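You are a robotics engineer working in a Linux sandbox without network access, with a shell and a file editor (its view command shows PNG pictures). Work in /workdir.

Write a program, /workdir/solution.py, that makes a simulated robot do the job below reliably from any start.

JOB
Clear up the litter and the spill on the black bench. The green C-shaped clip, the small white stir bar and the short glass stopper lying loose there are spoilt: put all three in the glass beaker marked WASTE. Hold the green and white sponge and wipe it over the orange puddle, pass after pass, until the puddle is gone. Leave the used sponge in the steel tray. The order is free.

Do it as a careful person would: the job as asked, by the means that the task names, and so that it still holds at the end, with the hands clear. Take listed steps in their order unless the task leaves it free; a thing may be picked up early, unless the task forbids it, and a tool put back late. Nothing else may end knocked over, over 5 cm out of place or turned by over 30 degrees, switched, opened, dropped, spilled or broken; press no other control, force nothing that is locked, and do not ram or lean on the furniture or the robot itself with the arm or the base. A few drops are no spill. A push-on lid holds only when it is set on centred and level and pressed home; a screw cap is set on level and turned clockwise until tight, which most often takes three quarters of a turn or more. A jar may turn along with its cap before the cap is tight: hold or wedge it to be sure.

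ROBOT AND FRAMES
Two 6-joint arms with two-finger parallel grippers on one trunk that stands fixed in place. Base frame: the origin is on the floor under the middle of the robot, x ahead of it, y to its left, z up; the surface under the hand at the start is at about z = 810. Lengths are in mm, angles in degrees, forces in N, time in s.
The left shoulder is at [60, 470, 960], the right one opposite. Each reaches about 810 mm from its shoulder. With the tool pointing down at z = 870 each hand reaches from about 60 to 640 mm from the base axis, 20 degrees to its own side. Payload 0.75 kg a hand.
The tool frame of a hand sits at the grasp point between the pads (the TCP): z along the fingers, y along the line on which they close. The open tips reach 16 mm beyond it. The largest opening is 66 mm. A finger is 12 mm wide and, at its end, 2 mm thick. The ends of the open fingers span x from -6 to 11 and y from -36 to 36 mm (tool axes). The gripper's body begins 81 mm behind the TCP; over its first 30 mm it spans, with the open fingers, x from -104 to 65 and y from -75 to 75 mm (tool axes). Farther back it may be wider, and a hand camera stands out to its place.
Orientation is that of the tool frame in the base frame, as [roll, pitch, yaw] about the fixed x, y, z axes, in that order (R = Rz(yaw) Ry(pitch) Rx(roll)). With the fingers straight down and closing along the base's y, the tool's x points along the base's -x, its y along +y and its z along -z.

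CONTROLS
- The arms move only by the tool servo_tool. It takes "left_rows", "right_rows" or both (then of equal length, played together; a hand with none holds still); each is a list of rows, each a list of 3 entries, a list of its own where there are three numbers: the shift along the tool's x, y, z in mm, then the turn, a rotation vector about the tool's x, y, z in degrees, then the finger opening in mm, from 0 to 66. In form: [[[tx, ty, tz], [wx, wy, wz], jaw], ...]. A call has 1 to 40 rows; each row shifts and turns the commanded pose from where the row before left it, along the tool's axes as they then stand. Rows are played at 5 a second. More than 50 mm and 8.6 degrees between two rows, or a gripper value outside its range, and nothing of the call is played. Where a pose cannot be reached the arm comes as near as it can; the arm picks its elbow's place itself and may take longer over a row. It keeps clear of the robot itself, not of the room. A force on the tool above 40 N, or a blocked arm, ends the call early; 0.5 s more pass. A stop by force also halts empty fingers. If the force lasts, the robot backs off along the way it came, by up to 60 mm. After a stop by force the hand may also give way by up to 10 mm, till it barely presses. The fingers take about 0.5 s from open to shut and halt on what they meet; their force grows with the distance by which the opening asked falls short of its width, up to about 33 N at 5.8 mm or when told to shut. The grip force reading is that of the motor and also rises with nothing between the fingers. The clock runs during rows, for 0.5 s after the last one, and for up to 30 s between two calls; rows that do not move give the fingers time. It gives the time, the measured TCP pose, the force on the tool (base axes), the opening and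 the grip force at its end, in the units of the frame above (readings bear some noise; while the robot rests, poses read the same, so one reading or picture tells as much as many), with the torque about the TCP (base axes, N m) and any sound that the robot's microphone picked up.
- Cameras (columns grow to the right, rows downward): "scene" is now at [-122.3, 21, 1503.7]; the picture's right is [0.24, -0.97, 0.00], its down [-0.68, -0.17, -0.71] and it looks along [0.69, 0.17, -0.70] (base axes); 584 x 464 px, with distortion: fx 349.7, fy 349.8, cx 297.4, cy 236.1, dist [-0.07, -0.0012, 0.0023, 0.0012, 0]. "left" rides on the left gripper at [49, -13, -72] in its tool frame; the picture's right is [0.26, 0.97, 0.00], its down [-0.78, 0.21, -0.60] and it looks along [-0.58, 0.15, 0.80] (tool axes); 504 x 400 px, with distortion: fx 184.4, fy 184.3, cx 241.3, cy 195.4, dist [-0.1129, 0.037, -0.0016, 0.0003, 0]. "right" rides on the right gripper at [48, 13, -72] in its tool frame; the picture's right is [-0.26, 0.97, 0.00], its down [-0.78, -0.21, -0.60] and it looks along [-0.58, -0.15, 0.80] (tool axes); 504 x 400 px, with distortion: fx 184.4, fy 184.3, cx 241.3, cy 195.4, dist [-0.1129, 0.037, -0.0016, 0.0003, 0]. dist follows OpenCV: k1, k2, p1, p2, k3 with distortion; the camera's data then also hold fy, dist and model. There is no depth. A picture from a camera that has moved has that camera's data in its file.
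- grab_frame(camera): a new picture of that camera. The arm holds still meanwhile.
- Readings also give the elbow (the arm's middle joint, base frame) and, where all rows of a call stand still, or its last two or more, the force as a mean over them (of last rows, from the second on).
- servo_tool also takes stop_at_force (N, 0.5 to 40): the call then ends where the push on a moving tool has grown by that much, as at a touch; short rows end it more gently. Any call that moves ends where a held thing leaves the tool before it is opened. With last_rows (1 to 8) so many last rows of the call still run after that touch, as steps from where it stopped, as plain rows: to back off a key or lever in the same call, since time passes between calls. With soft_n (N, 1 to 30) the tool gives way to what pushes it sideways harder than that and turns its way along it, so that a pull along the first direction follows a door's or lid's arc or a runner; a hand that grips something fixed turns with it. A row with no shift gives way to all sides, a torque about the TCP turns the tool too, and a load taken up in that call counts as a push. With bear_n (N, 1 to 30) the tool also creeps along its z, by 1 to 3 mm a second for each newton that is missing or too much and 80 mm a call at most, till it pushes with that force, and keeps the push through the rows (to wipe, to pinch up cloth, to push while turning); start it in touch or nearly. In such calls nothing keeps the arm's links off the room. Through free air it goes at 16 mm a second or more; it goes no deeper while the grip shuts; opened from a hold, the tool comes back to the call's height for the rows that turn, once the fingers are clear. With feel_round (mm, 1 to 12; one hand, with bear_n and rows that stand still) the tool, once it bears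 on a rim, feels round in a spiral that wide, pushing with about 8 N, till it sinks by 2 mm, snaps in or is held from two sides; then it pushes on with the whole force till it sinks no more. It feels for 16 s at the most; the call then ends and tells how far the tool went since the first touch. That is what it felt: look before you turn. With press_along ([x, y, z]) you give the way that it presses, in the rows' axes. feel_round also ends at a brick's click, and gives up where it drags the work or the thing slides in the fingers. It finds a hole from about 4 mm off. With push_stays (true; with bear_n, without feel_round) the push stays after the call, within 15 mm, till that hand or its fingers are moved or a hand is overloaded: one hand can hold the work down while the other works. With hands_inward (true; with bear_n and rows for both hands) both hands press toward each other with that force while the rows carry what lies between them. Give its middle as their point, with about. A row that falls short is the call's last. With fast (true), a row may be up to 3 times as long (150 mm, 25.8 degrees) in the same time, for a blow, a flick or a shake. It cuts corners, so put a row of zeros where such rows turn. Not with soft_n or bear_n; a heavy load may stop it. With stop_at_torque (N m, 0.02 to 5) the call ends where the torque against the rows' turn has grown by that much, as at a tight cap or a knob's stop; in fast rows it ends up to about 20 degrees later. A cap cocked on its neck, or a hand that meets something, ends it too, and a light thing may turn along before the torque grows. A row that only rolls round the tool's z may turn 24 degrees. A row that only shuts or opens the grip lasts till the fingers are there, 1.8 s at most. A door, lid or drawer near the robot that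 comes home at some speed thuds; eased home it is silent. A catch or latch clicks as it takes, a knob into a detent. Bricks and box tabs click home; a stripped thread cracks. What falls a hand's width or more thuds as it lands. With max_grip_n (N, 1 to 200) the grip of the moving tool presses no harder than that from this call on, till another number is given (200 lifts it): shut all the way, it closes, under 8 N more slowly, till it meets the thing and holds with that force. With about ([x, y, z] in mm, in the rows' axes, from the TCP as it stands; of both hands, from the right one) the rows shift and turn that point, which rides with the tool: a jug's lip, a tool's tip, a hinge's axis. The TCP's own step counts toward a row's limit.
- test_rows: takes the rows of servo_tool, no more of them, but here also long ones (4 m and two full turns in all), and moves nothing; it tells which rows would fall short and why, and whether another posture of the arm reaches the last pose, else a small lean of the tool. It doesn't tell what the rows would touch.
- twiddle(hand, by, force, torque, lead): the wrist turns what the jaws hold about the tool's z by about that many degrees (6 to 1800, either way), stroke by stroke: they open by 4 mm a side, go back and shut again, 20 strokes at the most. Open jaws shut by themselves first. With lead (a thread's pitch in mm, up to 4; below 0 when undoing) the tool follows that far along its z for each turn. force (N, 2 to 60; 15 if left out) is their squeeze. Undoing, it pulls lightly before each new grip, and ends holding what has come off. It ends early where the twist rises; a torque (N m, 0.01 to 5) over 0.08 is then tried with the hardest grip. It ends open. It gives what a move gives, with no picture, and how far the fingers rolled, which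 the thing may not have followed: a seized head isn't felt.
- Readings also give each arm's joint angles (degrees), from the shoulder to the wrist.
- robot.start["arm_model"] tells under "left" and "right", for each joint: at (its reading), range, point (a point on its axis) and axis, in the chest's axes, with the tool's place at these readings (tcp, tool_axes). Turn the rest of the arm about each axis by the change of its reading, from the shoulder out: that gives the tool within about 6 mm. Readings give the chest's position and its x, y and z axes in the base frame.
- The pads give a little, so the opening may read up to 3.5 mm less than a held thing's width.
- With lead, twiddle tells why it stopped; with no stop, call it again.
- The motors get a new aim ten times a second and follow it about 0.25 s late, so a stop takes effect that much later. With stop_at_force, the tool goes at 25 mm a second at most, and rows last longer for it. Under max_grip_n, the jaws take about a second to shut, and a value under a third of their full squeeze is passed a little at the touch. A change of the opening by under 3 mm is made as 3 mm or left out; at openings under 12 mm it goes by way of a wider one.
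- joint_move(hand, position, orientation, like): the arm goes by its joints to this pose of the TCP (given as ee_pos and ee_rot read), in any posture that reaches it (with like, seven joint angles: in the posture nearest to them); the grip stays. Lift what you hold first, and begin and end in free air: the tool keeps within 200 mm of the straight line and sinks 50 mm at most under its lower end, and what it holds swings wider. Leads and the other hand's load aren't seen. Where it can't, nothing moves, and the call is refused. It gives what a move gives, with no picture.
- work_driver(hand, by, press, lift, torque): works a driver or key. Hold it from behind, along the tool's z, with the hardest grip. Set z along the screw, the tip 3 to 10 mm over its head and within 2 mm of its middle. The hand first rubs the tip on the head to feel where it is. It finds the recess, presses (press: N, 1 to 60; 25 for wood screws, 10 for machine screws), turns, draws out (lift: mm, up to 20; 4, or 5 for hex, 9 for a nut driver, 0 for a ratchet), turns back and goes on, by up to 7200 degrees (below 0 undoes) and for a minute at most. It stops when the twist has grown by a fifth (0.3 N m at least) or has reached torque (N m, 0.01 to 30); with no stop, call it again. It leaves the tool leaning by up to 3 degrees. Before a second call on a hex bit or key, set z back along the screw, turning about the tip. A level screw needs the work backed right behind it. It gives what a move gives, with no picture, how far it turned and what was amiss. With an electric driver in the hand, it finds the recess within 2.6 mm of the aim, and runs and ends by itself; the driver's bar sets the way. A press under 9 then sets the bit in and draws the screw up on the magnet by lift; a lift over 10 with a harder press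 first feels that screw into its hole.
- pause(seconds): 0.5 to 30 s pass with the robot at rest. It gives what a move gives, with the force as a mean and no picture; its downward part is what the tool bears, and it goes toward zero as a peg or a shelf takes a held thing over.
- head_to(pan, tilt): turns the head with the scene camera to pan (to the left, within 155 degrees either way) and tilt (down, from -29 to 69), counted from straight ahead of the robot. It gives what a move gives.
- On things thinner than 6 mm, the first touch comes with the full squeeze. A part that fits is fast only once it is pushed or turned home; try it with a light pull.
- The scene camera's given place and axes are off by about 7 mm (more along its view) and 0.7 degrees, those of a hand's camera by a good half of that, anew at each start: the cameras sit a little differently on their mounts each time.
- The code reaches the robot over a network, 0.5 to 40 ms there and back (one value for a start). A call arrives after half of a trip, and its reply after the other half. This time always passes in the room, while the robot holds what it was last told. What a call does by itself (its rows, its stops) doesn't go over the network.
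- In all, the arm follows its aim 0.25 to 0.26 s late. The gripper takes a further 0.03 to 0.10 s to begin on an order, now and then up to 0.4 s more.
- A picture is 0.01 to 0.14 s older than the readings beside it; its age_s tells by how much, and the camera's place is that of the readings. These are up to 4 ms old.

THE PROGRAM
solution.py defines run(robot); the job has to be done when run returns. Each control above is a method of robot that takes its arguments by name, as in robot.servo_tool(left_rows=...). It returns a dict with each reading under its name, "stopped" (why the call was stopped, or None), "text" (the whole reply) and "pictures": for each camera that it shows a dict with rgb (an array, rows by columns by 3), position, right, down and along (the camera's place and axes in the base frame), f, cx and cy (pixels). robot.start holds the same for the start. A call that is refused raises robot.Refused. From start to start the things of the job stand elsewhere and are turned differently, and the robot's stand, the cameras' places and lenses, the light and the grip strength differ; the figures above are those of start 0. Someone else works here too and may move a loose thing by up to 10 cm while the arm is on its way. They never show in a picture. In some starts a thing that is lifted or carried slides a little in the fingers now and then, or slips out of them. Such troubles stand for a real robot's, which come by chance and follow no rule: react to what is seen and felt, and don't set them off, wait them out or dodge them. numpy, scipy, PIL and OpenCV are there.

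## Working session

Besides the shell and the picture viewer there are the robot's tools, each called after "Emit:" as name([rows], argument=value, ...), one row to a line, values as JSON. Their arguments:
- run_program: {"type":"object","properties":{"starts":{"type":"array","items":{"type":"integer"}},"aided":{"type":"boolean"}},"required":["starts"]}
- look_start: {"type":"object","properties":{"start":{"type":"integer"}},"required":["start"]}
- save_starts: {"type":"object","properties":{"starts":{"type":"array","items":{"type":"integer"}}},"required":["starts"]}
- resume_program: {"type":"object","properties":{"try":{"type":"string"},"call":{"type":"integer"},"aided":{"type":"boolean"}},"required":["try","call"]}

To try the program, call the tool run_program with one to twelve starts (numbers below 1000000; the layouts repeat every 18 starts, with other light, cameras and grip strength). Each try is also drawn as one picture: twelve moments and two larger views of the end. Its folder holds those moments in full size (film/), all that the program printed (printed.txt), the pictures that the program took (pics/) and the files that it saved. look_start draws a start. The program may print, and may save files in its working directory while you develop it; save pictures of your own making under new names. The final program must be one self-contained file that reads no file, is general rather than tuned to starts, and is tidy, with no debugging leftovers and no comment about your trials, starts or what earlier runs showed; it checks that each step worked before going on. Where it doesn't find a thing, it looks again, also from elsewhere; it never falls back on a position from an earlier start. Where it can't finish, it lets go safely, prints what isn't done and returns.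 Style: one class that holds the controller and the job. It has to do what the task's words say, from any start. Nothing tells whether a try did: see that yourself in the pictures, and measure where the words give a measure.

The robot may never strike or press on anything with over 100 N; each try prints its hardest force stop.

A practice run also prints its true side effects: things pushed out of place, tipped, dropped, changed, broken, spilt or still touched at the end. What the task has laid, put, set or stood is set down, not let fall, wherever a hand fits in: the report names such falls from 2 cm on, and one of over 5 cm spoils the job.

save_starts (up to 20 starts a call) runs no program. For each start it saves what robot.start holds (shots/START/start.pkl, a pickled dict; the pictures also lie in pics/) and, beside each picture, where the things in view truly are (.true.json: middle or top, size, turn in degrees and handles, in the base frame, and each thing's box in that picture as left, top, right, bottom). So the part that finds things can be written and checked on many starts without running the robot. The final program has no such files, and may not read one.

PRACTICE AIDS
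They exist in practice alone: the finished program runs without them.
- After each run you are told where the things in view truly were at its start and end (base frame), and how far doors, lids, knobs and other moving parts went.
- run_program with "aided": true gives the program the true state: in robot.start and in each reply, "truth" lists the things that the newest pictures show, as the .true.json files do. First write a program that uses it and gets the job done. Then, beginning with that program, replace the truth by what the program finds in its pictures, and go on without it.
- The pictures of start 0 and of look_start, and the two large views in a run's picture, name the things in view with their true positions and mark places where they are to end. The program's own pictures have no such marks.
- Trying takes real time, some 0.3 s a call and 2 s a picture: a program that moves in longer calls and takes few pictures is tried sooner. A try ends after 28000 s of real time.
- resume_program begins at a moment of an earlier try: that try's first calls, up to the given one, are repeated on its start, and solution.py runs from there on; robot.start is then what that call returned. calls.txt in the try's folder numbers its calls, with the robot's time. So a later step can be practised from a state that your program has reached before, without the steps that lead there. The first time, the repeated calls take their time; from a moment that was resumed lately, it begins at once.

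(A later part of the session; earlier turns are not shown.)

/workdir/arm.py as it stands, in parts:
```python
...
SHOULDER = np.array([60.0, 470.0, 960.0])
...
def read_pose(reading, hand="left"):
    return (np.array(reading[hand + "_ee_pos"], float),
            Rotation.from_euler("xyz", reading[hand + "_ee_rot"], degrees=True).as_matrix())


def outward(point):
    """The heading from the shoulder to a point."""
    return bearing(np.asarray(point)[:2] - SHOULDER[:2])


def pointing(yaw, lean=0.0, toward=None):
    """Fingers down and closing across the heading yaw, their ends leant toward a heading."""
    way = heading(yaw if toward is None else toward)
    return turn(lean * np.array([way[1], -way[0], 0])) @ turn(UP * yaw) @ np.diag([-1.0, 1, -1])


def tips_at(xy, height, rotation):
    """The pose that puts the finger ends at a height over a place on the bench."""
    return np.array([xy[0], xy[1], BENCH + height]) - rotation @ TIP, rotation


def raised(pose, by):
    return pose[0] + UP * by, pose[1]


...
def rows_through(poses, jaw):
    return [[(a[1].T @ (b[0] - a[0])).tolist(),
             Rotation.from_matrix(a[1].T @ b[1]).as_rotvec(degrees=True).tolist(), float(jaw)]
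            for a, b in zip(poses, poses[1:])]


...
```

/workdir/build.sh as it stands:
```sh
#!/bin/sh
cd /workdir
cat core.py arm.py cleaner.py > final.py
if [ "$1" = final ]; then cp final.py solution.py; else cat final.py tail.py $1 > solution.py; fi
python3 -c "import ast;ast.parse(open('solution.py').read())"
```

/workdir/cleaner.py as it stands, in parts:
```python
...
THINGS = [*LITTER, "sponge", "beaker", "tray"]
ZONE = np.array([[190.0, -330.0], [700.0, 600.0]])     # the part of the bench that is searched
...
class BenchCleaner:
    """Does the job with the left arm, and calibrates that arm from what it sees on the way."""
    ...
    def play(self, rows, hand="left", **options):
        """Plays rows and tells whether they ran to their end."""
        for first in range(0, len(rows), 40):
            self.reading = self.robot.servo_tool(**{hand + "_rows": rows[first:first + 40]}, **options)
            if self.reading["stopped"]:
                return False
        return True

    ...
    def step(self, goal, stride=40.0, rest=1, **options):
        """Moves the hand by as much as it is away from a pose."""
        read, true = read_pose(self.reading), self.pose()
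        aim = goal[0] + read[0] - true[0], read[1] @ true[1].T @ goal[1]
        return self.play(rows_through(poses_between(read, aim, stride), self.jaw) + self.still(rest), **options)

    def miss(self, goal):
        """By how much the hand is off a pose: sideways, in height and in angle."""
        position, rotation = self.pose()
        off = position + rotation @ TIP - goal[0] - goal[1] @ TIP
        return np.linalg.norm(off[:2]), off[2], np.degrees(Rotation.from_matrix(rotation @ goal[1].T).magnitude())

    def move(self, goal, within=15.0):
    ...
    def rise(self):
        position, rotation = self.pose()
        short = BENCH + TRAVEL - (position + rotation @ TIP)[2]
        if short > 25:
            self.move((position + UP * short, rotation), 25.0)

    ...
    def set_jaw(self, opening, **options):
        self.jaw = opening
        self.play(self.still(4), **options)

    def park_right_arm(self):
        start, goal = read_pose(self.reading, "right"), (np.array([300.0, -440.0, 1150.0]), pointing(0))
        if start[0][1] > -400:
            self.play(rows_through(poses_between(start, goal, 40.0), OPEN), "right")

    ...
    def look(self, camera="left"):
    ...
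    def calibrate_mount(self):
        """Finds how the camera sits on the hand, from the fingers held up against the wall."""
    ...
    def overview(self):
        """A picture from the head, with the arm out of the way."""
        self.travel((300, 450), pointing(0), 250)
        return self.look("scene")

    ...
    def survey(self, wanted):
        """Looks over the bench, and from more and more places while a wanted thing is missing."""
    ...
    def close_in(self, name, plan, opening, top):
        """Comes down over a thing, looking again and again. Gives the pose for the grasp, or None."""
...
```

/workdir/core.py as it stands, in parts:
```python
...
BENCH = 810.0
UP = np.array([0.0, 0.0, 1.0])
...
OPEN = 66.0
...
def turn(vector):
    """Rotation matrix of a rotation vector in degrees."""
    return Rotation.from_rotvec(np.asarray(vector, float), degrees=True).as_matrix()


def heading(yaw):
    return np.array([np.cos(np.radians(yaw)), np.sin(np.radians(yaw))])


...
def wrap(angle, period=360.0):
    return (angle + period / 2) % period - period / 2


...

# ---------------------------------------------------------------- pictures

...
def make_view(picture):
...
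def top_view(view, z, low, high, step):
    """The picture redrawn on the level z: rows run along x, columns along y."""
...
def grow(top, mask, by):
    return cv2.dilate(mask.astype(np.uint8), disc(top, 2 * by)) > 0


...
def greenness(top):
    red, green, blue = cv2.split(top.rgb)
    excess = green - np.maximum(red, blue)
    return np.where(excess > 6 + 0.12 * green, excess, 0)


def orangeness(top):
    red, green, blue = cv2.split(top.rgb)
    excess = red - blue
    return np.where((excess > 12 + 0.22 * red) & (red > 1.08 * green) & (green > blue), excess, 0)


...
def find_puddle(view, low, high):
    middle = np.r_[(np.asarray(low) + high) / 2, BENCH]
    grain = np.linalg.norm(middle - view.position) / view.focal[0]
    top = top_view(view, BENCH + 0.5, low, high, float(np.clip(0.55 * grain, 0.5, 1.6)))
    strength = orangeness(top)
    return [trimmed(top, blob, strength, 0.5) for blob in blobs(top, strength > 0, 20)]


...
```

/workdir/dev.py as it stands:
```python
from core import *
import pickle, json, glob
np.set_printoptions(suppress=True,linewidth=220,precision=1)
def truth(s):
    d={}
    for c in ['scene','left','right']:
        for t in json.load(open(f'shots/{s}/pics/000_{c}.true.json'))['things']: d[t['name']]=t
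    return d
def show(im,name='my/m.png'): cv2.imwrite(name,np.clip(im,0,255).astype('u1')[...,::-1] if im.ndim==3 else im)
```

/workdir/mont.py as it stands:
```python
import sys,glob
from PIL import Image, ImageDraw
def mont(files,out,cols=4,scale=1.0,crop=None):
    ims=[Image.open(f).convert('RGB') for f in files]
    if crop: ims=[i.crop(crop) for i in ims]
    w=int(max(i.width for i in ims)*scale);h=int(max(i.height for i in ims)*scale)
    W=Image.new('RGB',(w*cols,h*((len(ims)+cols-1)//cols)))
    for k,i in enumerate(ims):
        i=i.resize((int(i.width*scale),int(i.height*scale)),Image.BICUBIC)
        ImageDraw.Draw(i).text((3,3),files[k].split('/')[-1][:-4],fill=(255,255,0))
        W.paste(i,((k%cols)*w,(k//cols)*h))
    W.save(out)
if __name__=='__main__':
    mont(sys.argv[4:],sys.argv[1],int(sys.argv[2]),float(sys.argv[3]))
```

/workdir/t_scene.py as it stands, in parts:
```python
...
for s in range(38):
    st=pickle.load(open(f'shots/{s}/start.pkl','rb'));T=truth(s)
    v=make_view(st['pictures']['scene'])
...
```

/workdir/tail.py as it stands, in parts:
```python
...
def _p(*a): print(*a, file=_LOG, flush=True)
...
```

View /workdir/runs/007_start0/film.png

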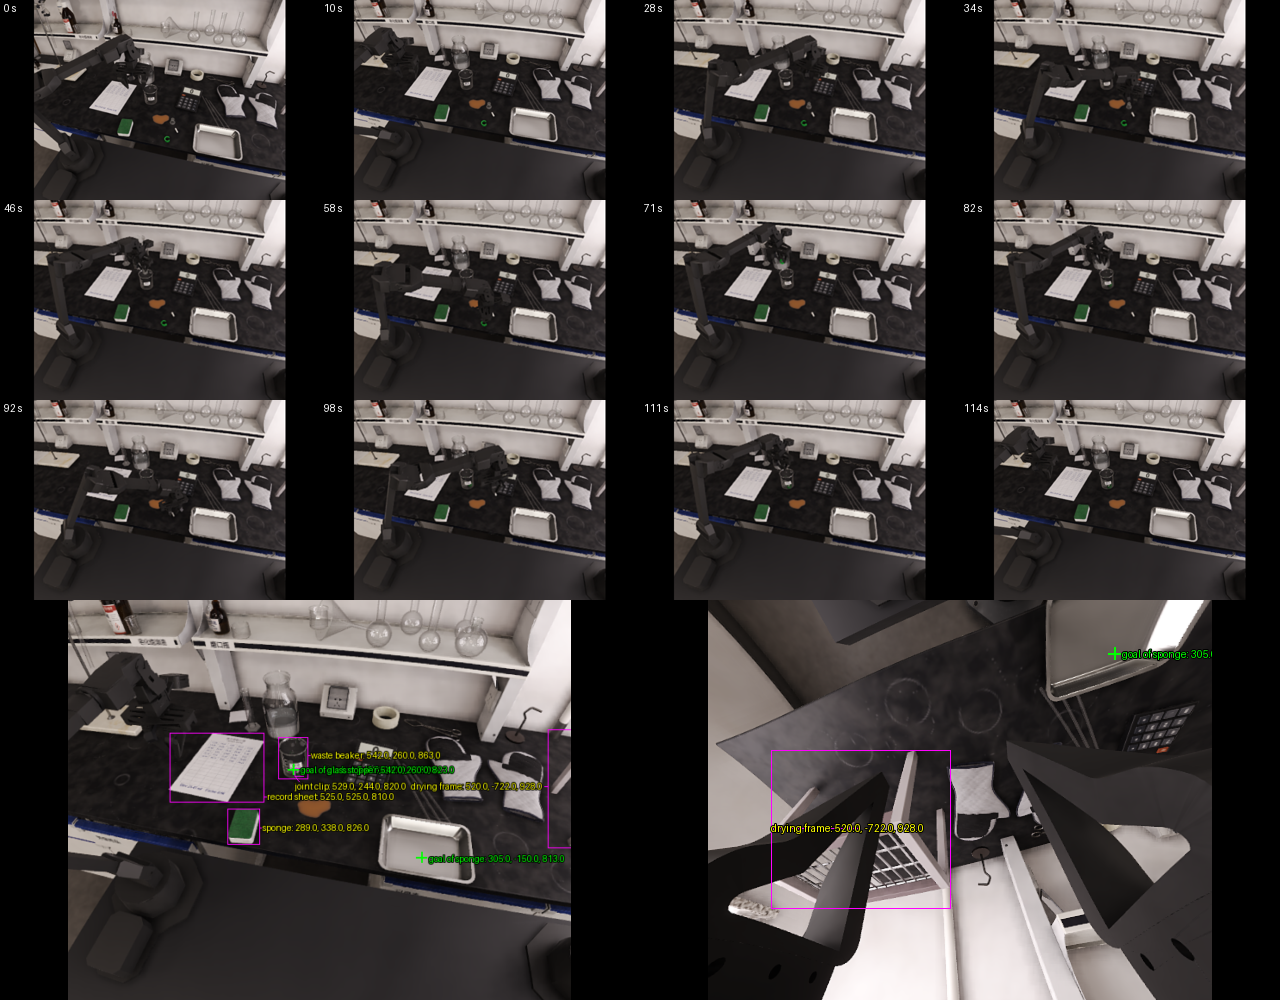

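```bash
cd /workdir && tail -22 runs/007_start0/log.txt | cut -c1-150; cat > x1.py <<'EOF'


def _exp(self):
    self.park_right_arm()
    self.reading = self.robot.head_to(pan=12, tilt=50)
    self.calibrate_mount()
    views = self.survey(THINGS)
    pud = max(find_puddle(views[0], *ZONE), key=lambda b: b.area)
    _p('puddle', pud.middle, pud.area)
    def plan(name):
        fit = self.things[name]
        yaw = outward(fit.xy) + wrap(fit.yaw - outward(fit.xy), 180)
        return 9.0, pointing(yaw, 24)
    goal = self.close_in('sponge', plan, OPEN, 32)
    gap = self.miss(goal)[1]
    for h in (31, 28, 25, 18, 10, 4, 0):
        self.step(raised(goal, h), stride=15.0)
    self.look()
    self.set_jaw(0.0, max_grip_n=12)
    self.look(); self.look('scene')
    self.rise(); self.look(); self.look('scene')
    r = np.linalg.norm(pud.middle - SHOULDER[:2]); az = outward(pud.middle)
    def at(rr, s, h):
        a = az + np.degrees(s / r)
        return tips_at(SHOULDER[:2] + rr * heading(a), h, pointing(a, 24))
    for k, (dr, press) in enumerate([(0, 4), (0, 8), (20, 8)]):
        g = at(r + dr, 40, 175); self.move(g)
        for h in [60, 30, 18, 14, 11, 9] + list(range(7, 8 - press, -2)):
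            self.step(at(r + dr, 40, h), stride=15.0)
        self.look()
        here = read_pose(self.reading)
        def arc(p, s):
            T = turn(UP * np.degrees(s / r))
            return SHOULDER + T @ (p[0] - SHOULDER), T @ p[1]
        for s in (-70, 70):
            here = read_pose(self.reading)
            self.play(rows_through([arc(here, s * i / 6) for i in range(7)], self.jaw))
        self.look()
        self.overview(); self.look()
BenchCleaner.run = _exp
EOF
./build.sh x1.py
```

```text
      miss [3.6 4.9 0.8] tip z 144.9 reach 525
  #84 pic left
   sight 0.2 beaker [551.6 264.6] yaw 0 grown 0.6 misfit 0.74 merit 0.69 whole 1 ERR [9.6 4.6]
  #85 t104 3 [535.6 265.1 943.4] F [ 9.  -2.8  5.3] w 6.7 23.5 
      miss [ 1.  -5.7  0.5] tip z 118.8 reach 511
  #86 t105 2 [540.3 263.  935.3] F [ 4.3 -1.   7.4] w 6.7 23.6 
      miss [1.1 5.8 0.3] tip z 110.8 reach 511
  #87 t106 3 [544.5 261.8 915.9] F [ 3.3 -0.1  6.6] w 6.7 23.9 
      miss [ 1.1 -0.   0.3] tip z 91.4 reach 509
  #88 t107 2 [547.1 261.4 901.2] F [-3.4  0.9  3.3] w 6.7 23.4 
      miss [ 0.1 -1.1  0.1] tip z 76.7 reach 508
  #89 t109 4 [546.7 261.1 900. ] F [ 3.9 -2.7  5.9] w 16.8 0.1 
  #90 t111 8 [525.1 271.1 963.9] F [ -0.8   0.8 -10.1] w 16.8 0.1 
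      miss [  3.4 -24.3   2.6] tip z 138.9 reach 515
< drop_in_beaker True
< clear_litter None
  #91 t112 2 [ 525.5  270.7 1000.9] F [-1.7  0.8 -9.8] w 16.8 0.1 
      miss [0.5 0.9 0.1] tip z 175.9 reach 531
  #92 t114 9 [ 292.5  446.9 1081.4] F [13.1 -2.5  5.3] w 16.8 0.1 
      miss [1.5 5.  2.1] tip z 255.0 reach 398
  #93 pic scene
cpu 11
```

Emit:
run_program(starts=[10], aided=true)

```text
start 10: the program ran to its end; ended at 106 s after 90 calls; force stops 0; side effects: sponge is still touched; picture: runs/008_start10/film.png
truly, at the start (base frame, mm): joint clip middle [268.0, 251.0, 816.0], turned -167.0 degrees; waste beaker middle [560.0, 305.0, 863.0], turned 52.0 degrees; stir bar middle [347.0, 69.0, 814.0], turned 31.0 degrees; glass stopper middle [253.0, 183.0, 828.0], turned 180.0 degrees; sponge middle [336.0, 375.0, 826.0]; steel tray top [305.0, -100.0, 813.0], turned -90.0 degrees; drying frame middle [520.0, -672.0, 928.0], turned -90.0 degrees; record sheet middle [525.0, 575.0, 810.0], its own corners [[382.0, 688.0, 810.0], [371.0, 478.0, 810.0], [668.0, 462.0, 810.0], [679.0, 672.0, 810.0]], 100% lying open
truly, at the end (base frame, mm): joint clip middle [268.0, 251.0, 816.0], turned -167.0 degrees; waste beaker middle [560.0, 305.0, 863.0], turned 52.0 degrees; stir bar middle [347.0, 69.0, 814.0], turned 31.0 degrees; glass stopper middle [253.0, 183.0, 828.0], turned 180.0 degrees; sponge middle [308.0, 451.0, 1066.0]; steel tray top [305.0, -100.0, 813.0], turned -90.0 degrees; drying frame middle [520.0, -672.0, 928.0], turned -90.0 degrees; record sheet middle [525.0, 575.0, 810.0], its own corners [[382.0, 688.0, 810.0], [371.0, 478.0, 810.0], [668.0, 462.0, 810.0], [679.0, 672.0, 810.0]], 100% lying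 open
truly, parts that move: calculator 0 key slides from 0 (shut) to 2 (open) mm: -0 at the start, -0 to -0 on the way, -0 at the end; calculator 1 key slides from 0 (shut) to 2 (open) mm: -0 at the start, -0 to -0 on the way, -0 at the end; calculator point key slides from 0 (shut) to 2 (open) mm: -0 at the start, -0 to -0 on the way, -0 at the end; calculator 4 key slides from 0 (shut) to 2 (open) mm: -0 at the start, -0 to -0 on the way, -0 at the end; calculator 2 key slides from 0 (shut) to 2 (open) mm: -0 at the start, -0 to -0 on the way, -0 at the end; calculator 7 key slides from 0 (shut) to 2 (open) mm: -0 at the start, -0 to -0 on the way, -0 at the end; calculator equals key slides from 0 (shut) to 2 (open) mm: -0 at the start, -0 to -0 on the way, -0 at the end; calculator 5 key slides from 0 (shut) to 2 (open) mm: -0 at the start, -0 to -0 on the way, -0 at the end
```

```bash
cd /workdir && python3 - <<'EOF'
import re
s=open('runs/008_start10/log.txt').read()
s=re.sub(r'\n +miss',' miss',s)
s=re.sub(r' +',' ',s)
L=s.split('\n');i=[k for k,l in enumerate(L) if l.startswith('SURVEY')][0]
print('\n'.join(L[i:]))
EOF
ls runs/008_start10/pics/*.png | xargs -n1 basename | tr '\n' ' '
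```

```text
SURVEY ['stopper', 'clip', 'stir bar', 'sponge', 'beaker', 'tray'] views 4 rays 9 errors [ 0.3 0.2 0.3 1.9 0.7 -2.8 0.1 0.2 0.1 0.4 -0.4 0. -0.5 0.2 0.1 -1. -2. -2.1]
 stopper [246.9 175. ] yaw 80 grown 0.8 misfit 0.46 merit 0.43 whole 0 ERR [-6.1 -8. ]
 clip [261. 244.4] yaw -167 grown 1.0 misfit 0.51 merit 0.86 whole 1 ERR [-7. -6.6]
 stir bar [339.7 63.2] yaw -151 grown 0.7 misfit 0.27 merit 0.85 whole 1 ERR [-7.3 -5.8]
 sponge [330.2 366.9] yaw -180 grown 0.1 misfit 0.41 merit 0.96 whole 1 ERR [-5.8 -8.1]
 beaker [549.3 295.3] yaw 0 grown 0.7 misfit 0.68 merit 0.42 whole 1 ERR [-10.7 -9.7]
 tray [ 297.5 -105.6] yaw 90 grown 7.6 misfit 0.95 merit 0.81 whole 1 ERR [-7.5 -5.6]
puddle [395.9 209.6] 4625.741612863146
 #15 t28 10 [ 332.7 372.5 1007.1] F [ 8.9 -6.8 4.5] w 66.0 0.1 miss [1.6 1.3 1. ] tip z 176.3 reach 308
 #16 t29 2 [330.9 371.2 978.9] F [-1.2 -1.4 7.3] w 66.0 0.0 miss [1.1 6.3 1.4] tip z 148.3 reach 283
 #17 pic left
 sight 0.9 sponge [330.5 367.7] yaw 181 grown 0.2 misfit 0.27 merit 0.49 whole 0 ERR [-5.5 -7.3]
 #18 t30 3 [333.7 370. 908.4] F [-0.4 -2.5 7.4] w 66.0 0.1 miss [1.5 1.2 0.3] tip z 78.2 reach 247
 #19 pic left
 sight 1.4 sponge [329.2 367.1] yaw -179 grown -0.3 misfit 0.35 merit 0.48 whole 0 ERR [-6.8 -7.9]
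 #20 t31 2 [330.7 370.9 876.5] F [1.7 0.2 7.6] w 66.0 0.1 miss [3.5 0.7 1. ] tip z 46.7 reach 231
 #21 pic left
 sight 0.7 sponge [329.3 367. ] yaw -179 grown -1.1 misfit 0.49 merit 0.84 whole 1 ERR [-6.7 -8. ]
 #22 t32 2 [330. 367.2 869.4] F [ 0.5 -3.2 6.3] w 66.0 0.0 miss [0.3 0.1 0.4] tip z 40.1 reach 227
 #23 t33 2 [330.4 368.1 866.5] F [ 0.5 -0.3 6.9] w 66.0 0.1 miss [0.9 0.2 0.3] tip z 37.2 reach 227
 #24 t34 2 [330.8 365.9 863.7] F [ 0.5 -3. 7. ] w 66.0 0.0 miss [1.5 0.4 0.4] tip z 34.4 reach 227
 #25 t35 2 [330.7 368.2 856.6] F [ 0.6 -0.5 7.2] w 66.0 0.1 miss [1.5 0.4 0.4] tip z 27.4 reach 224
 #26 t36 2 [330.1 366.7 848.1] F [2.5 0. 6.7] w 66.0 0.0 miss [0.4 0.1 0.5] tip z 19.1 reach 221
 #27 t37 2 [329.7 365.2 842.4] F [-0.5 -3.6 5.4] w 66.0 0.1 miss [1.1 0.4 0.6] tip z 13.4 reach 221
 #28 t38 2 [329.7 366.1 837.6] F [ 0. -3.5 5.8] w 66.0 0.0 miss [ 0.1 -0.2 0.3] tip z 8.8 reach 218
 #29 pic left
 #30 t41 4 [329.8 367.2 836.7] F [-0.8 -0.2 3.9] w 39.8 7.3 
 #31 pic left
 #32 pic scene
 #33 t44 6 [328.2 367.9 993.4] F [-0.7 2.8 -9. ] w 34.1 7.8 miss [ 5.9 -11.8 2.1] tip z 163.2 reach 303
 #34 pic left
 #35 pic scene
 #36 t47 8 [ 420.6 249.9 1013.7] F [-4.2 2.8 -0.7] w 31.5 9.5 miss [1.1 8.7 1.3] tip z 183.7 reach 406
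 #37 t50 10 [422.8 246.3 894.3] F [ 1.2 -1.8 7. ] w 31.5 9.3 miss [1.8 4.4 0.6] tip z 64.4 reach 357
 #38 t51 4 [422.8 248.7 859.3] F [ 1. -2.6 6.5] w 31.5 9.4 miss [ 2. -0.5 0.3] tip z 29.5 reach 349
 #39 t52 2 [423.2 247.8 847.1] F [ 3.4 -0.4 6. ] w 31.5 10.1 miss [ 2.1 -0.7 0.7] tip z 17.3 reach 345
 #40 t53 2 [420.4 246.1 844.2] F [ 1.9 -2.4 6.9] w 31.5 10.1 miss [1.4 0.5 0.4] tip z 14.5 reach 344
 #41 t54 2 [420. 246.9 841.1] F [-3.4 2.2 4.6] w 31.5 10.1 miss [1.6 0.4 0.3] tip z 11.4 reach 344
 #42 t54 2 [421.3 246.3 839.2] F [-2.3 -0.9 7.2] w 31.7 9.9 miss [0.6 0.5 0.2] tip z 9.5 reach 344
 #43 t55 2 [422.2 247.5 837.9] F [-2.6 2.1 8.1] w 31.7 10.1 miss [1.1 1.1 0.5] tip z 8.1 reach 344
 #44 t56 2 [423. 246. 836.5] F [-0.2 -2.6 8.3] w 31.7 10.7 miss [1.8 1.8 0.6] tip z 6.8 reach 343
 #45 pic left
 #46 t58 6 [385.2 192.9 836.3] F [-0.1 3.2 8.9] w 31.7 10.2 
 #47 t60 6 [420.9 241.6 835.3] F [-2.4 -2.7 8.3] w 31.7 10.4 
 #48 pic left
 #49 t62 6 [421.2 247. 981.9] F [-0.4 0.6 -9. ] w 31.5 9.7 miss [ 2.9 -23. 2.9] tip z 152.0 reach 402
 #50 t64 9 [ 308.3 454.4 1082.3] F [ 0.5 -1.9 -8.6] w 31.5 9.1 miss [5.5 4.5 3.6] tip z 254.5 reach 402
 #51 pic scene
 #52 pic left
 #53 t67 9 [ 418.4 259. 1008.8] F [-10.3 6.8 -3.2] w 31.5 9.9 miss [10.7 3.5 2.8] tip z 178.5 reach 404
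 #54 t69 9 [428.2 244.6 896.5] F [ 1.3 -2.7 6.6] w 31.5 9.7 miss [7.4 6.6 1.1] tip z 66.6 reach 362
 #55 t70 4 [421.7 247.7 859.8] F [-0.3 -2.2 5.5] w 31.5 9.4 miss [0.6 0. 0.4] tip z 30.0 reach 347
 #56 t71 2 [421.5 246.9 848. ] F [ 1.8 -2.7 6. ] w 31.5 9.8 miss [0.1 0.2 0.4] tip z 18.2 reach 346
 #57 t72 2 [421.6 247.8 843.8] F [ 1.2 -0.1 5.4] w 31.5 10.2 miss [1.1 0. 0.2] tip z 14.0 reach 344
 #58 t73 2 [421.4 246.6 840.9] F [-3.8 2.1 5.1] w 31.5 10.1 miss [0.2 0.2 0.2] tip z 11.2 reach 344
 #59 t74 2 [421.8 246.2 839.1] F [-0.4 -0.8 7.3] w 31.5 10.5 miss [0.6 0.4 0.3] tip z 9.4 reach 344
 #60 t75 2 [422.7 246.1 838.3] F [ 2.3 -0.9 7.6] w 31.7 10.2 miss [1.4 1.6 0.2] tip z 8.6 reach 344
 #61 t76 2 [422.2 246.1 836.1] F [ 1.2 -1.5 9.9] w 31.7 10.9 miss [1. 1.4 0.3] tip z 6.4 reach 343
 #62 t77 2 [422.5 246.1 835. ] F [ 1.7 -1.4 12.3] w 31.9 11.1 miss [1.4 2.3 0.7] tip z 5.3 reach 342
 #63 t78 2 [422.2 246.5 833.1] F [-5.6 2.5 10.7] w 31.9 12.2 miss [0.8 2.4 0.5] tip z 3.4 reach 342
 #64 pic left
 #65 t79 6 [386.4 197. 833.2] F [ 1.7 5.3 12.5] w 31.9 11.8 
 #66 t81 6 [417. 240.2 832.1] F [-3.9 -5.6 9.8] w 31.9 12.4 
 #67 pic left
 #68 t83 6 [417.7 247.5 981.5] F [ 0.6 0.6 -8.8] w 31.5 9.9 miss [ 4.7 -23.4 3.6] tip z 151.6 reach 403
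 #69 t85 9 [ 309. 455.5 1079.6] F [ 0.9 -0.9 -8.6] w 31.5 10.2 miss [5.1 1.8 3.4] tip z 251.8 reach 400
 #70 pic scene
 #71 pic left
 #72 t88 9 [ 432.6 248.1 1008.7] F [-11.3 7.5 -2.1] w 31.5 9.5 miss [11.7 3.3 2.9] tip z 178.3 reach 420
 #73 t90 9 [445.3 232.7 896.5] F [ 2.3 -2.8 5.7] w 31.5 10.1 miss [8.2 6.5 1. ] tip z 66.5 reach 381
 #74 t91 4 [439.1 237.3 859.7] F [ 1.5 -2.8 6.4] w 31.5 9.5 miss [ 0.9 -0.2 0.3] tip z 29.8 reach 367
 #75 t92 2 [439. 237.4 847.7] F [ 1.4 -2.4 5.6] w 31.5 9.6 miss [ 1. -0.2 0.2] tip z 17.8 reach 365
 #76 t93 2 [439.1 237.2 843. ] F [1.2 1.2 5.2] w 31.5 9.7 miss [ 0.9 -0.9 0.3] tip z 13.1 reach 364
 #77 t94 2 [439.3 236.4 842.5] F [ 2.2 -2. 6.6] w 31.5 10.1 miss [0.8 1.7 0.2] tip z 12.7 reach 364
 #78 t95 2 [439.1 236.2 840.1] F [ 3.4 -1.3 6.5] w 31.5 10.0 miss [0.7 1.2 0.5] tip z 10.2 reach 363
 #79 t96 2 [437.7 234.9 837.7] F [-2.5 1.1 7. ] w 31.7 9.7 miss [1.6 0.9 0.5] tip z 7.9 reach 363
 #80 t97 2 [438.6 235.6 836.1] F [ 0.2 -0.5 9.2] w 31.7 10.8 miss [0.7 1.3 0.3] tip z 6.3 reach 363
 #81 t98 2 [438.8 235.5 834.3] F [-2.9 0.5 9.7] w 31.9 10.8 miss [0.8 1.5 0.2] tip z 4.5 reach 363
 #82 t99 2 [439.3 235.3 832.6] F [-3.7 -0.3 12.1] w 31.9 11.4 miss [1.3 1.8 0.4] tip z 2.8 reach 363
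 #83 pic left
 #84 t100 6 [403.9 183.8 832.5] F [ 4.7 4.5 10.1] w 32.1 12.1 
 #85 t102 6 [435.9 231.1 831.4] F [-1.1 -5.1 9.5] w 31.9 11.5 
 #86 pic left
 #87 t104 6 [439.2 238.4 981. ] F [-1.5 0.2 -9. ] w 31.5 9.7 miss [ 4.9 -24.1 3.6] tip z 150.9 reach 422
 #88 t106 9 [ 308. 454.2 1080. ] F [ 2.3 -0.5 -8.2] w 31.5 9.6 miss [5.7 2.3 3.8] tip z 252.3 reach 400
 #89 pic scene
 #90 pic left
cpu 9

000_left.png 000_right.png 000_scene.png 005_left.png 007_left.png 009_scene.png 011_left.png 013_left.png 016_left.png 020_left.png 022_left.png 024_left.png 033_left.png 036_left.png 037_scene.png 039_left.png 040_scene.png 052_left.png 055_left.png 059_scene.png 060_left.png 074_left.png 078_left.png 081_scene.png 082_left.png 096_left.png 100_left.png 103_scene.png 104_left.png 
```

```bash
cd /workdir && P=runs/008_start10/pics; python3 mont.py my/m.png 3 0.9 $P/024_left.png $P/033_left.png $P/036_left.png $P/039_left.png $P/052_left.png $P/055_left.png $P/060_left.png $P/082_left.png $P/104_left.png; python3 - <<'EOF'
import cv2,numpy as np
P='/workdir/runs/008_start10/pics/'
ims=[cv2.resize(cv2.imread(P+f)[160:330,180:400],None,fx=3,fy=3,interpolation=cv2.INTER_CUBIC) for f in('009_scene.png','059_scene.png','081_scene.png','103_scene.png')]
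cv2.imwrite('/workdir/my/n.png',np.vstack([np.hstack(ims[:2]),np.hstack(ims[2:])]))
EOF
```

```text
(no output)
```

View /workdir/my/m.png

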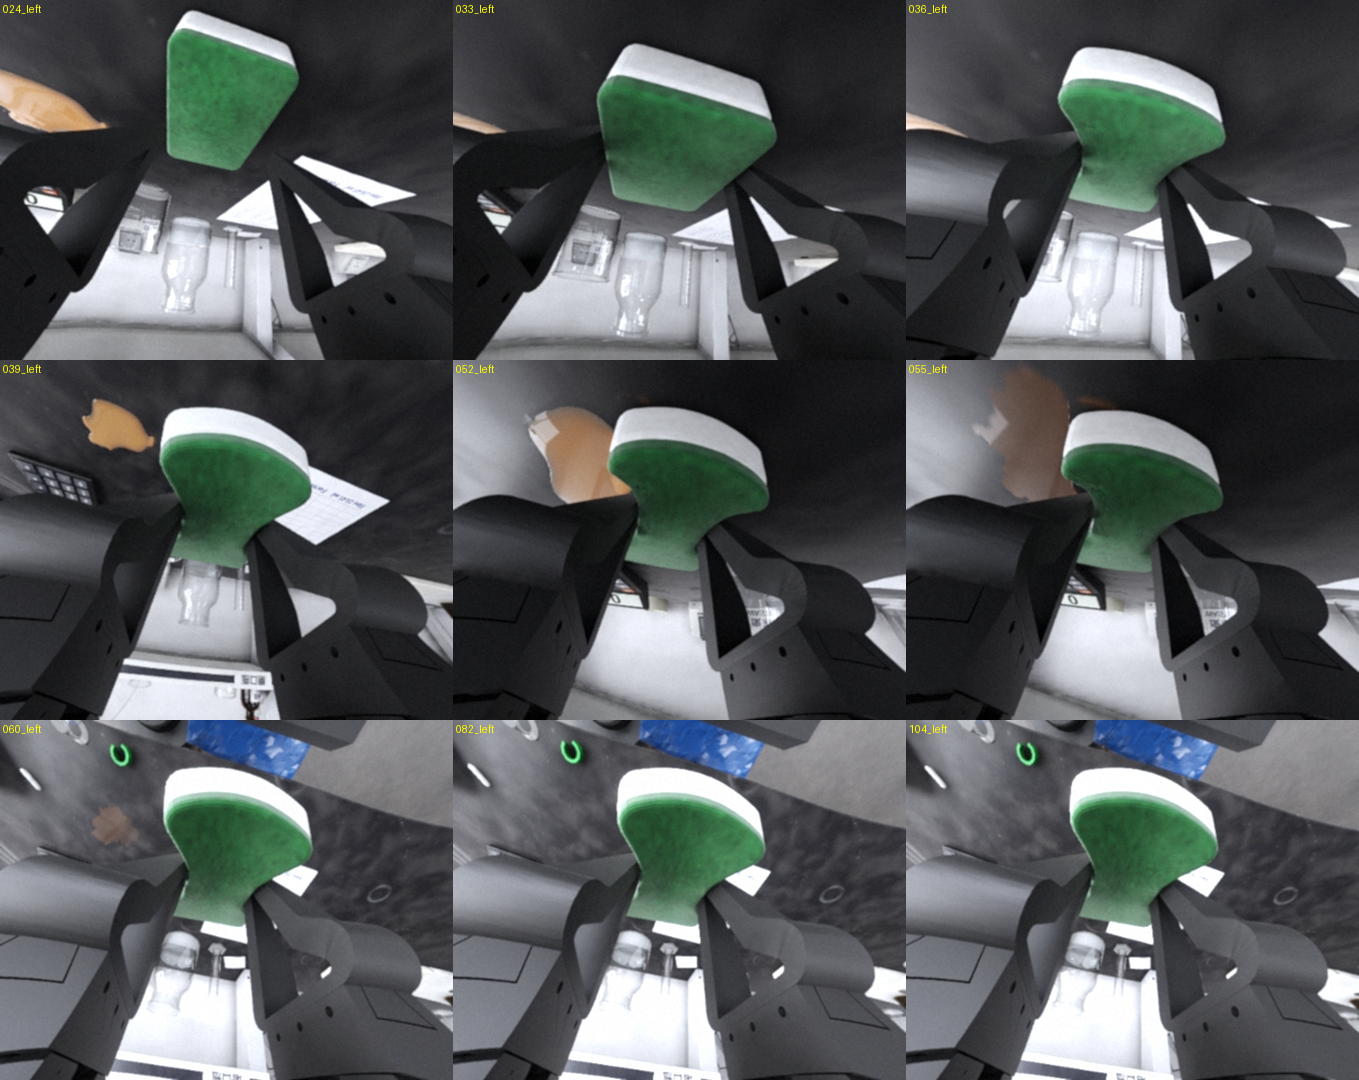

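View /workdir/my/n.png

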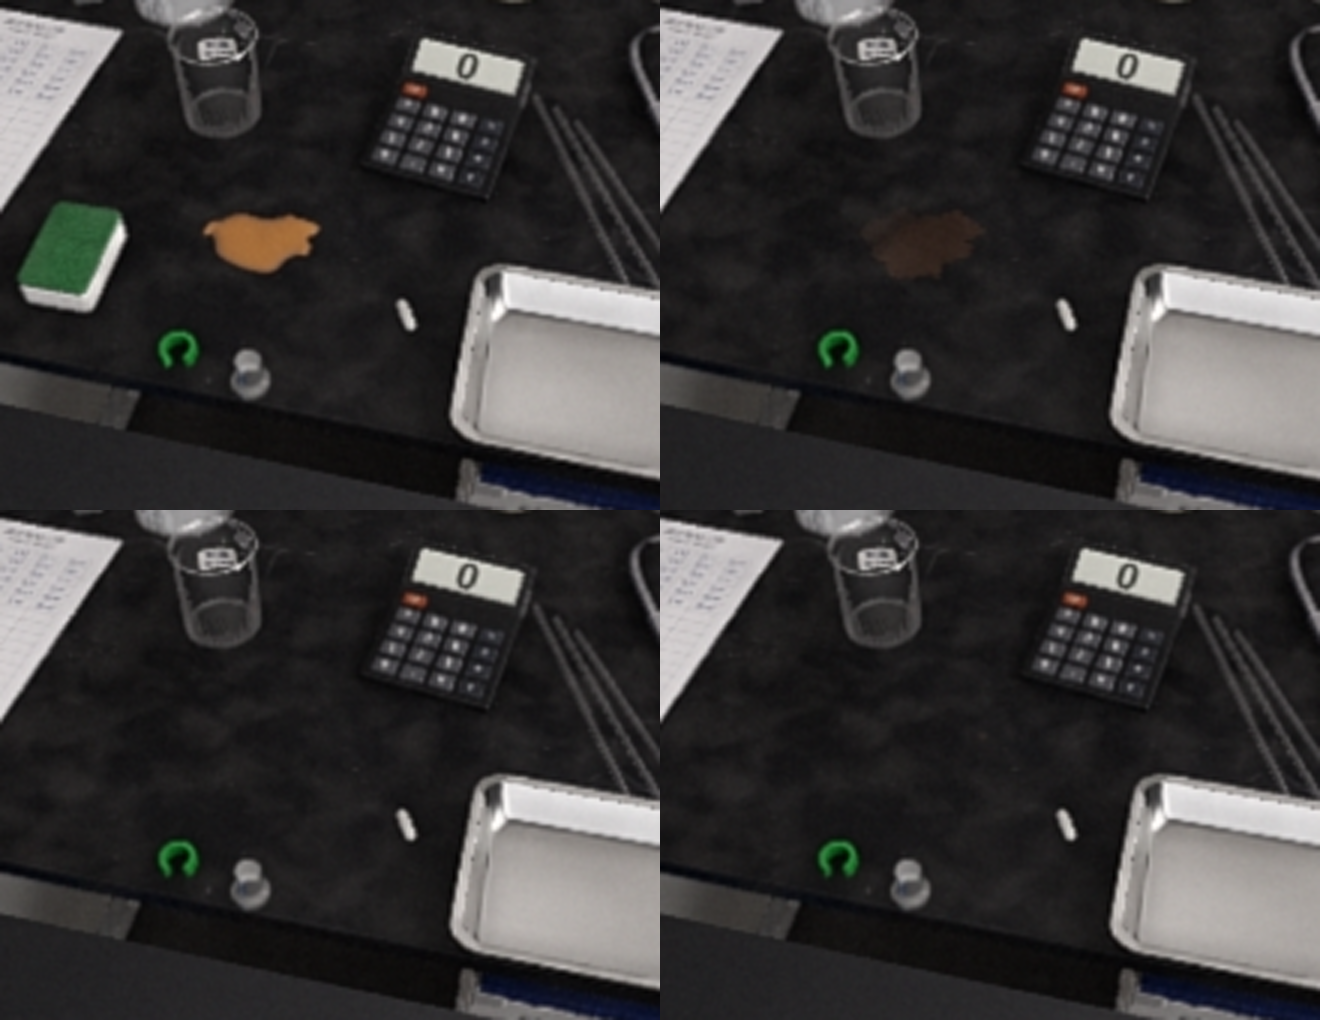

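```bash
cd /workdir && python3 - <<'EOF'
from dev import *
L=pickle.load(open('runs/008_start10/log.pkl','rb'))
out=[]
for i in (8,51,70,89,52,71):
    cam=L[i][1]['camera'];p=dict(L[i][2]['pictures'][cam]);p['rgb']=cv2.imdecode(p['rgb'],1)
    v=make_view(p);top=top_view(v,BENCH,(300,110),(520,330),1.5)
    c=cv2.GaussianBlur(top.rgb,(0,0),1.5);r,g,b=cv2.split(c)
    tint=(r-b)/(r+b+20)
    print(i,'bench',np.median(c.reshape(-1,3),0),'pct',np.percentile(tint*100,[1,25,50,75,90,99,99.9]), 'centre',c[68,70])
    out.append(np.vstack([np.clip(top.rgb*2,0,255),np.repeat(np.clip(128+tint*800,0,255)[...,None],3,2)]))
show(cv2.resize(np.hstack(out),None,fx=1.5,fy=1.5))
# bare-bench tint noise at other starts
for s in range(0,38,3):
    st=pickle.load(open(f'shots/{s}/start.pkl','rb'));v=make_view(st['pictures']['scene']);top=top_view(v,BENCH,(280,60),(520,330),1.5)
    c=cv2.GaussianBlur(top.rgb,(0,0),1.5);r,g,b=cv2.split(c);tint=(r-b)/(r+b+20)*100
    ok=(c.max(2)<1.6*np.median(c.max(2)))&~grow(top,orangeness(top)>0,12)&~grow(top,greenness(top)>0,10)
    print(s,np.median(c[ok],0),np.percentile(tint[ok],[.1,1,50,99,99.9]),'puddle',np.median(tint[orangeness(top)>0]))
EOF
```

```text
8 bench [27.3 25.9 26.5] pct [-1.3  0.2  0.9  1.8 29.6 43.9 44.5] centre [163.7 107.6  57. ]
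51 bench [27.3 25.8 26.3] pct [-1.6  0.2  1.   2.  13.9 20.7 21.2] centre [48.4 34.7 28.5]
70 bench [26.2 24.8 25.7] pct [-1.5  0.1  0.7  1.3  1.9  2.6  3. ] centre [24.9 23.6 24.7]
89 bench [26.  24.8 25.7] pct [-1.9  0.   0.6  1.3  1.8  2.7  4. ] centre [25.6 24.1 25.4]
52 bench [89.6 87.9 91.2] pct [-4.  -3.2 -2.8 -2.2  5.3 11.7 13.2] centre [119.9 104.6 100.5]
71 bench [88.7 88.3 93.9] pct [-4.  -3.3 -2.9 -2.6 -2.1 -1.4 -1.1] centre [90.3 90.6 96.8]
0 [25.2 23.  22.8] [1.2 1.9 3.8 5.9 7.1] puddle 42.24482
3 [26.8 25.2 25.2] [-2.2 -0.7  2.3  5.   5.7] puddle 39.887817
6 [19.8 18.2 18.5] [-0.5  0.2  2.4  4.4  5.1] puddle 42.324974
9 [23.7 22.4 22.7] [-9.4 -3.7  1.4  4.8  6. ] puddle 39.051544
12 [27.1 25.7 27.5] [-4.1 -3.4 -0.2  3.1  3.9] puddle 37.95329
15 [25.5 23.6 23.8] [-0.4  0.4  2.6  4.5  4.8] puddle 40.46163
18 [22.9 21.8 22.3] [-1.1 -0.8  1.2  3.1  4.1] puddle 40.03646
21 [20.  18.6 19.4] [-2.1 -1.3  1.1  3.1  3.9] puddle 39.34959
24 [34.4 33.  33.7] [-2.5 -1.6  1.   3.4  4.1] puddle 39.134617
27 [24.2 22.3 23.6] [-9.6 -4.8  0.9  4.4  6.3] puddle 38.874413
30 [24.9 22.1 21.3] [2.9 3.6 5.8 8.3 9.2] puddle 42.535706
33 [19.  18.4 18.2] [-3.9 -2.6  1.3  4.6  5.9] puddle 40.847073
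36 [21.5 19.8 20.3] [-1.4 -0.7  2.1  5.1  6.4] puddle 42.123047
```

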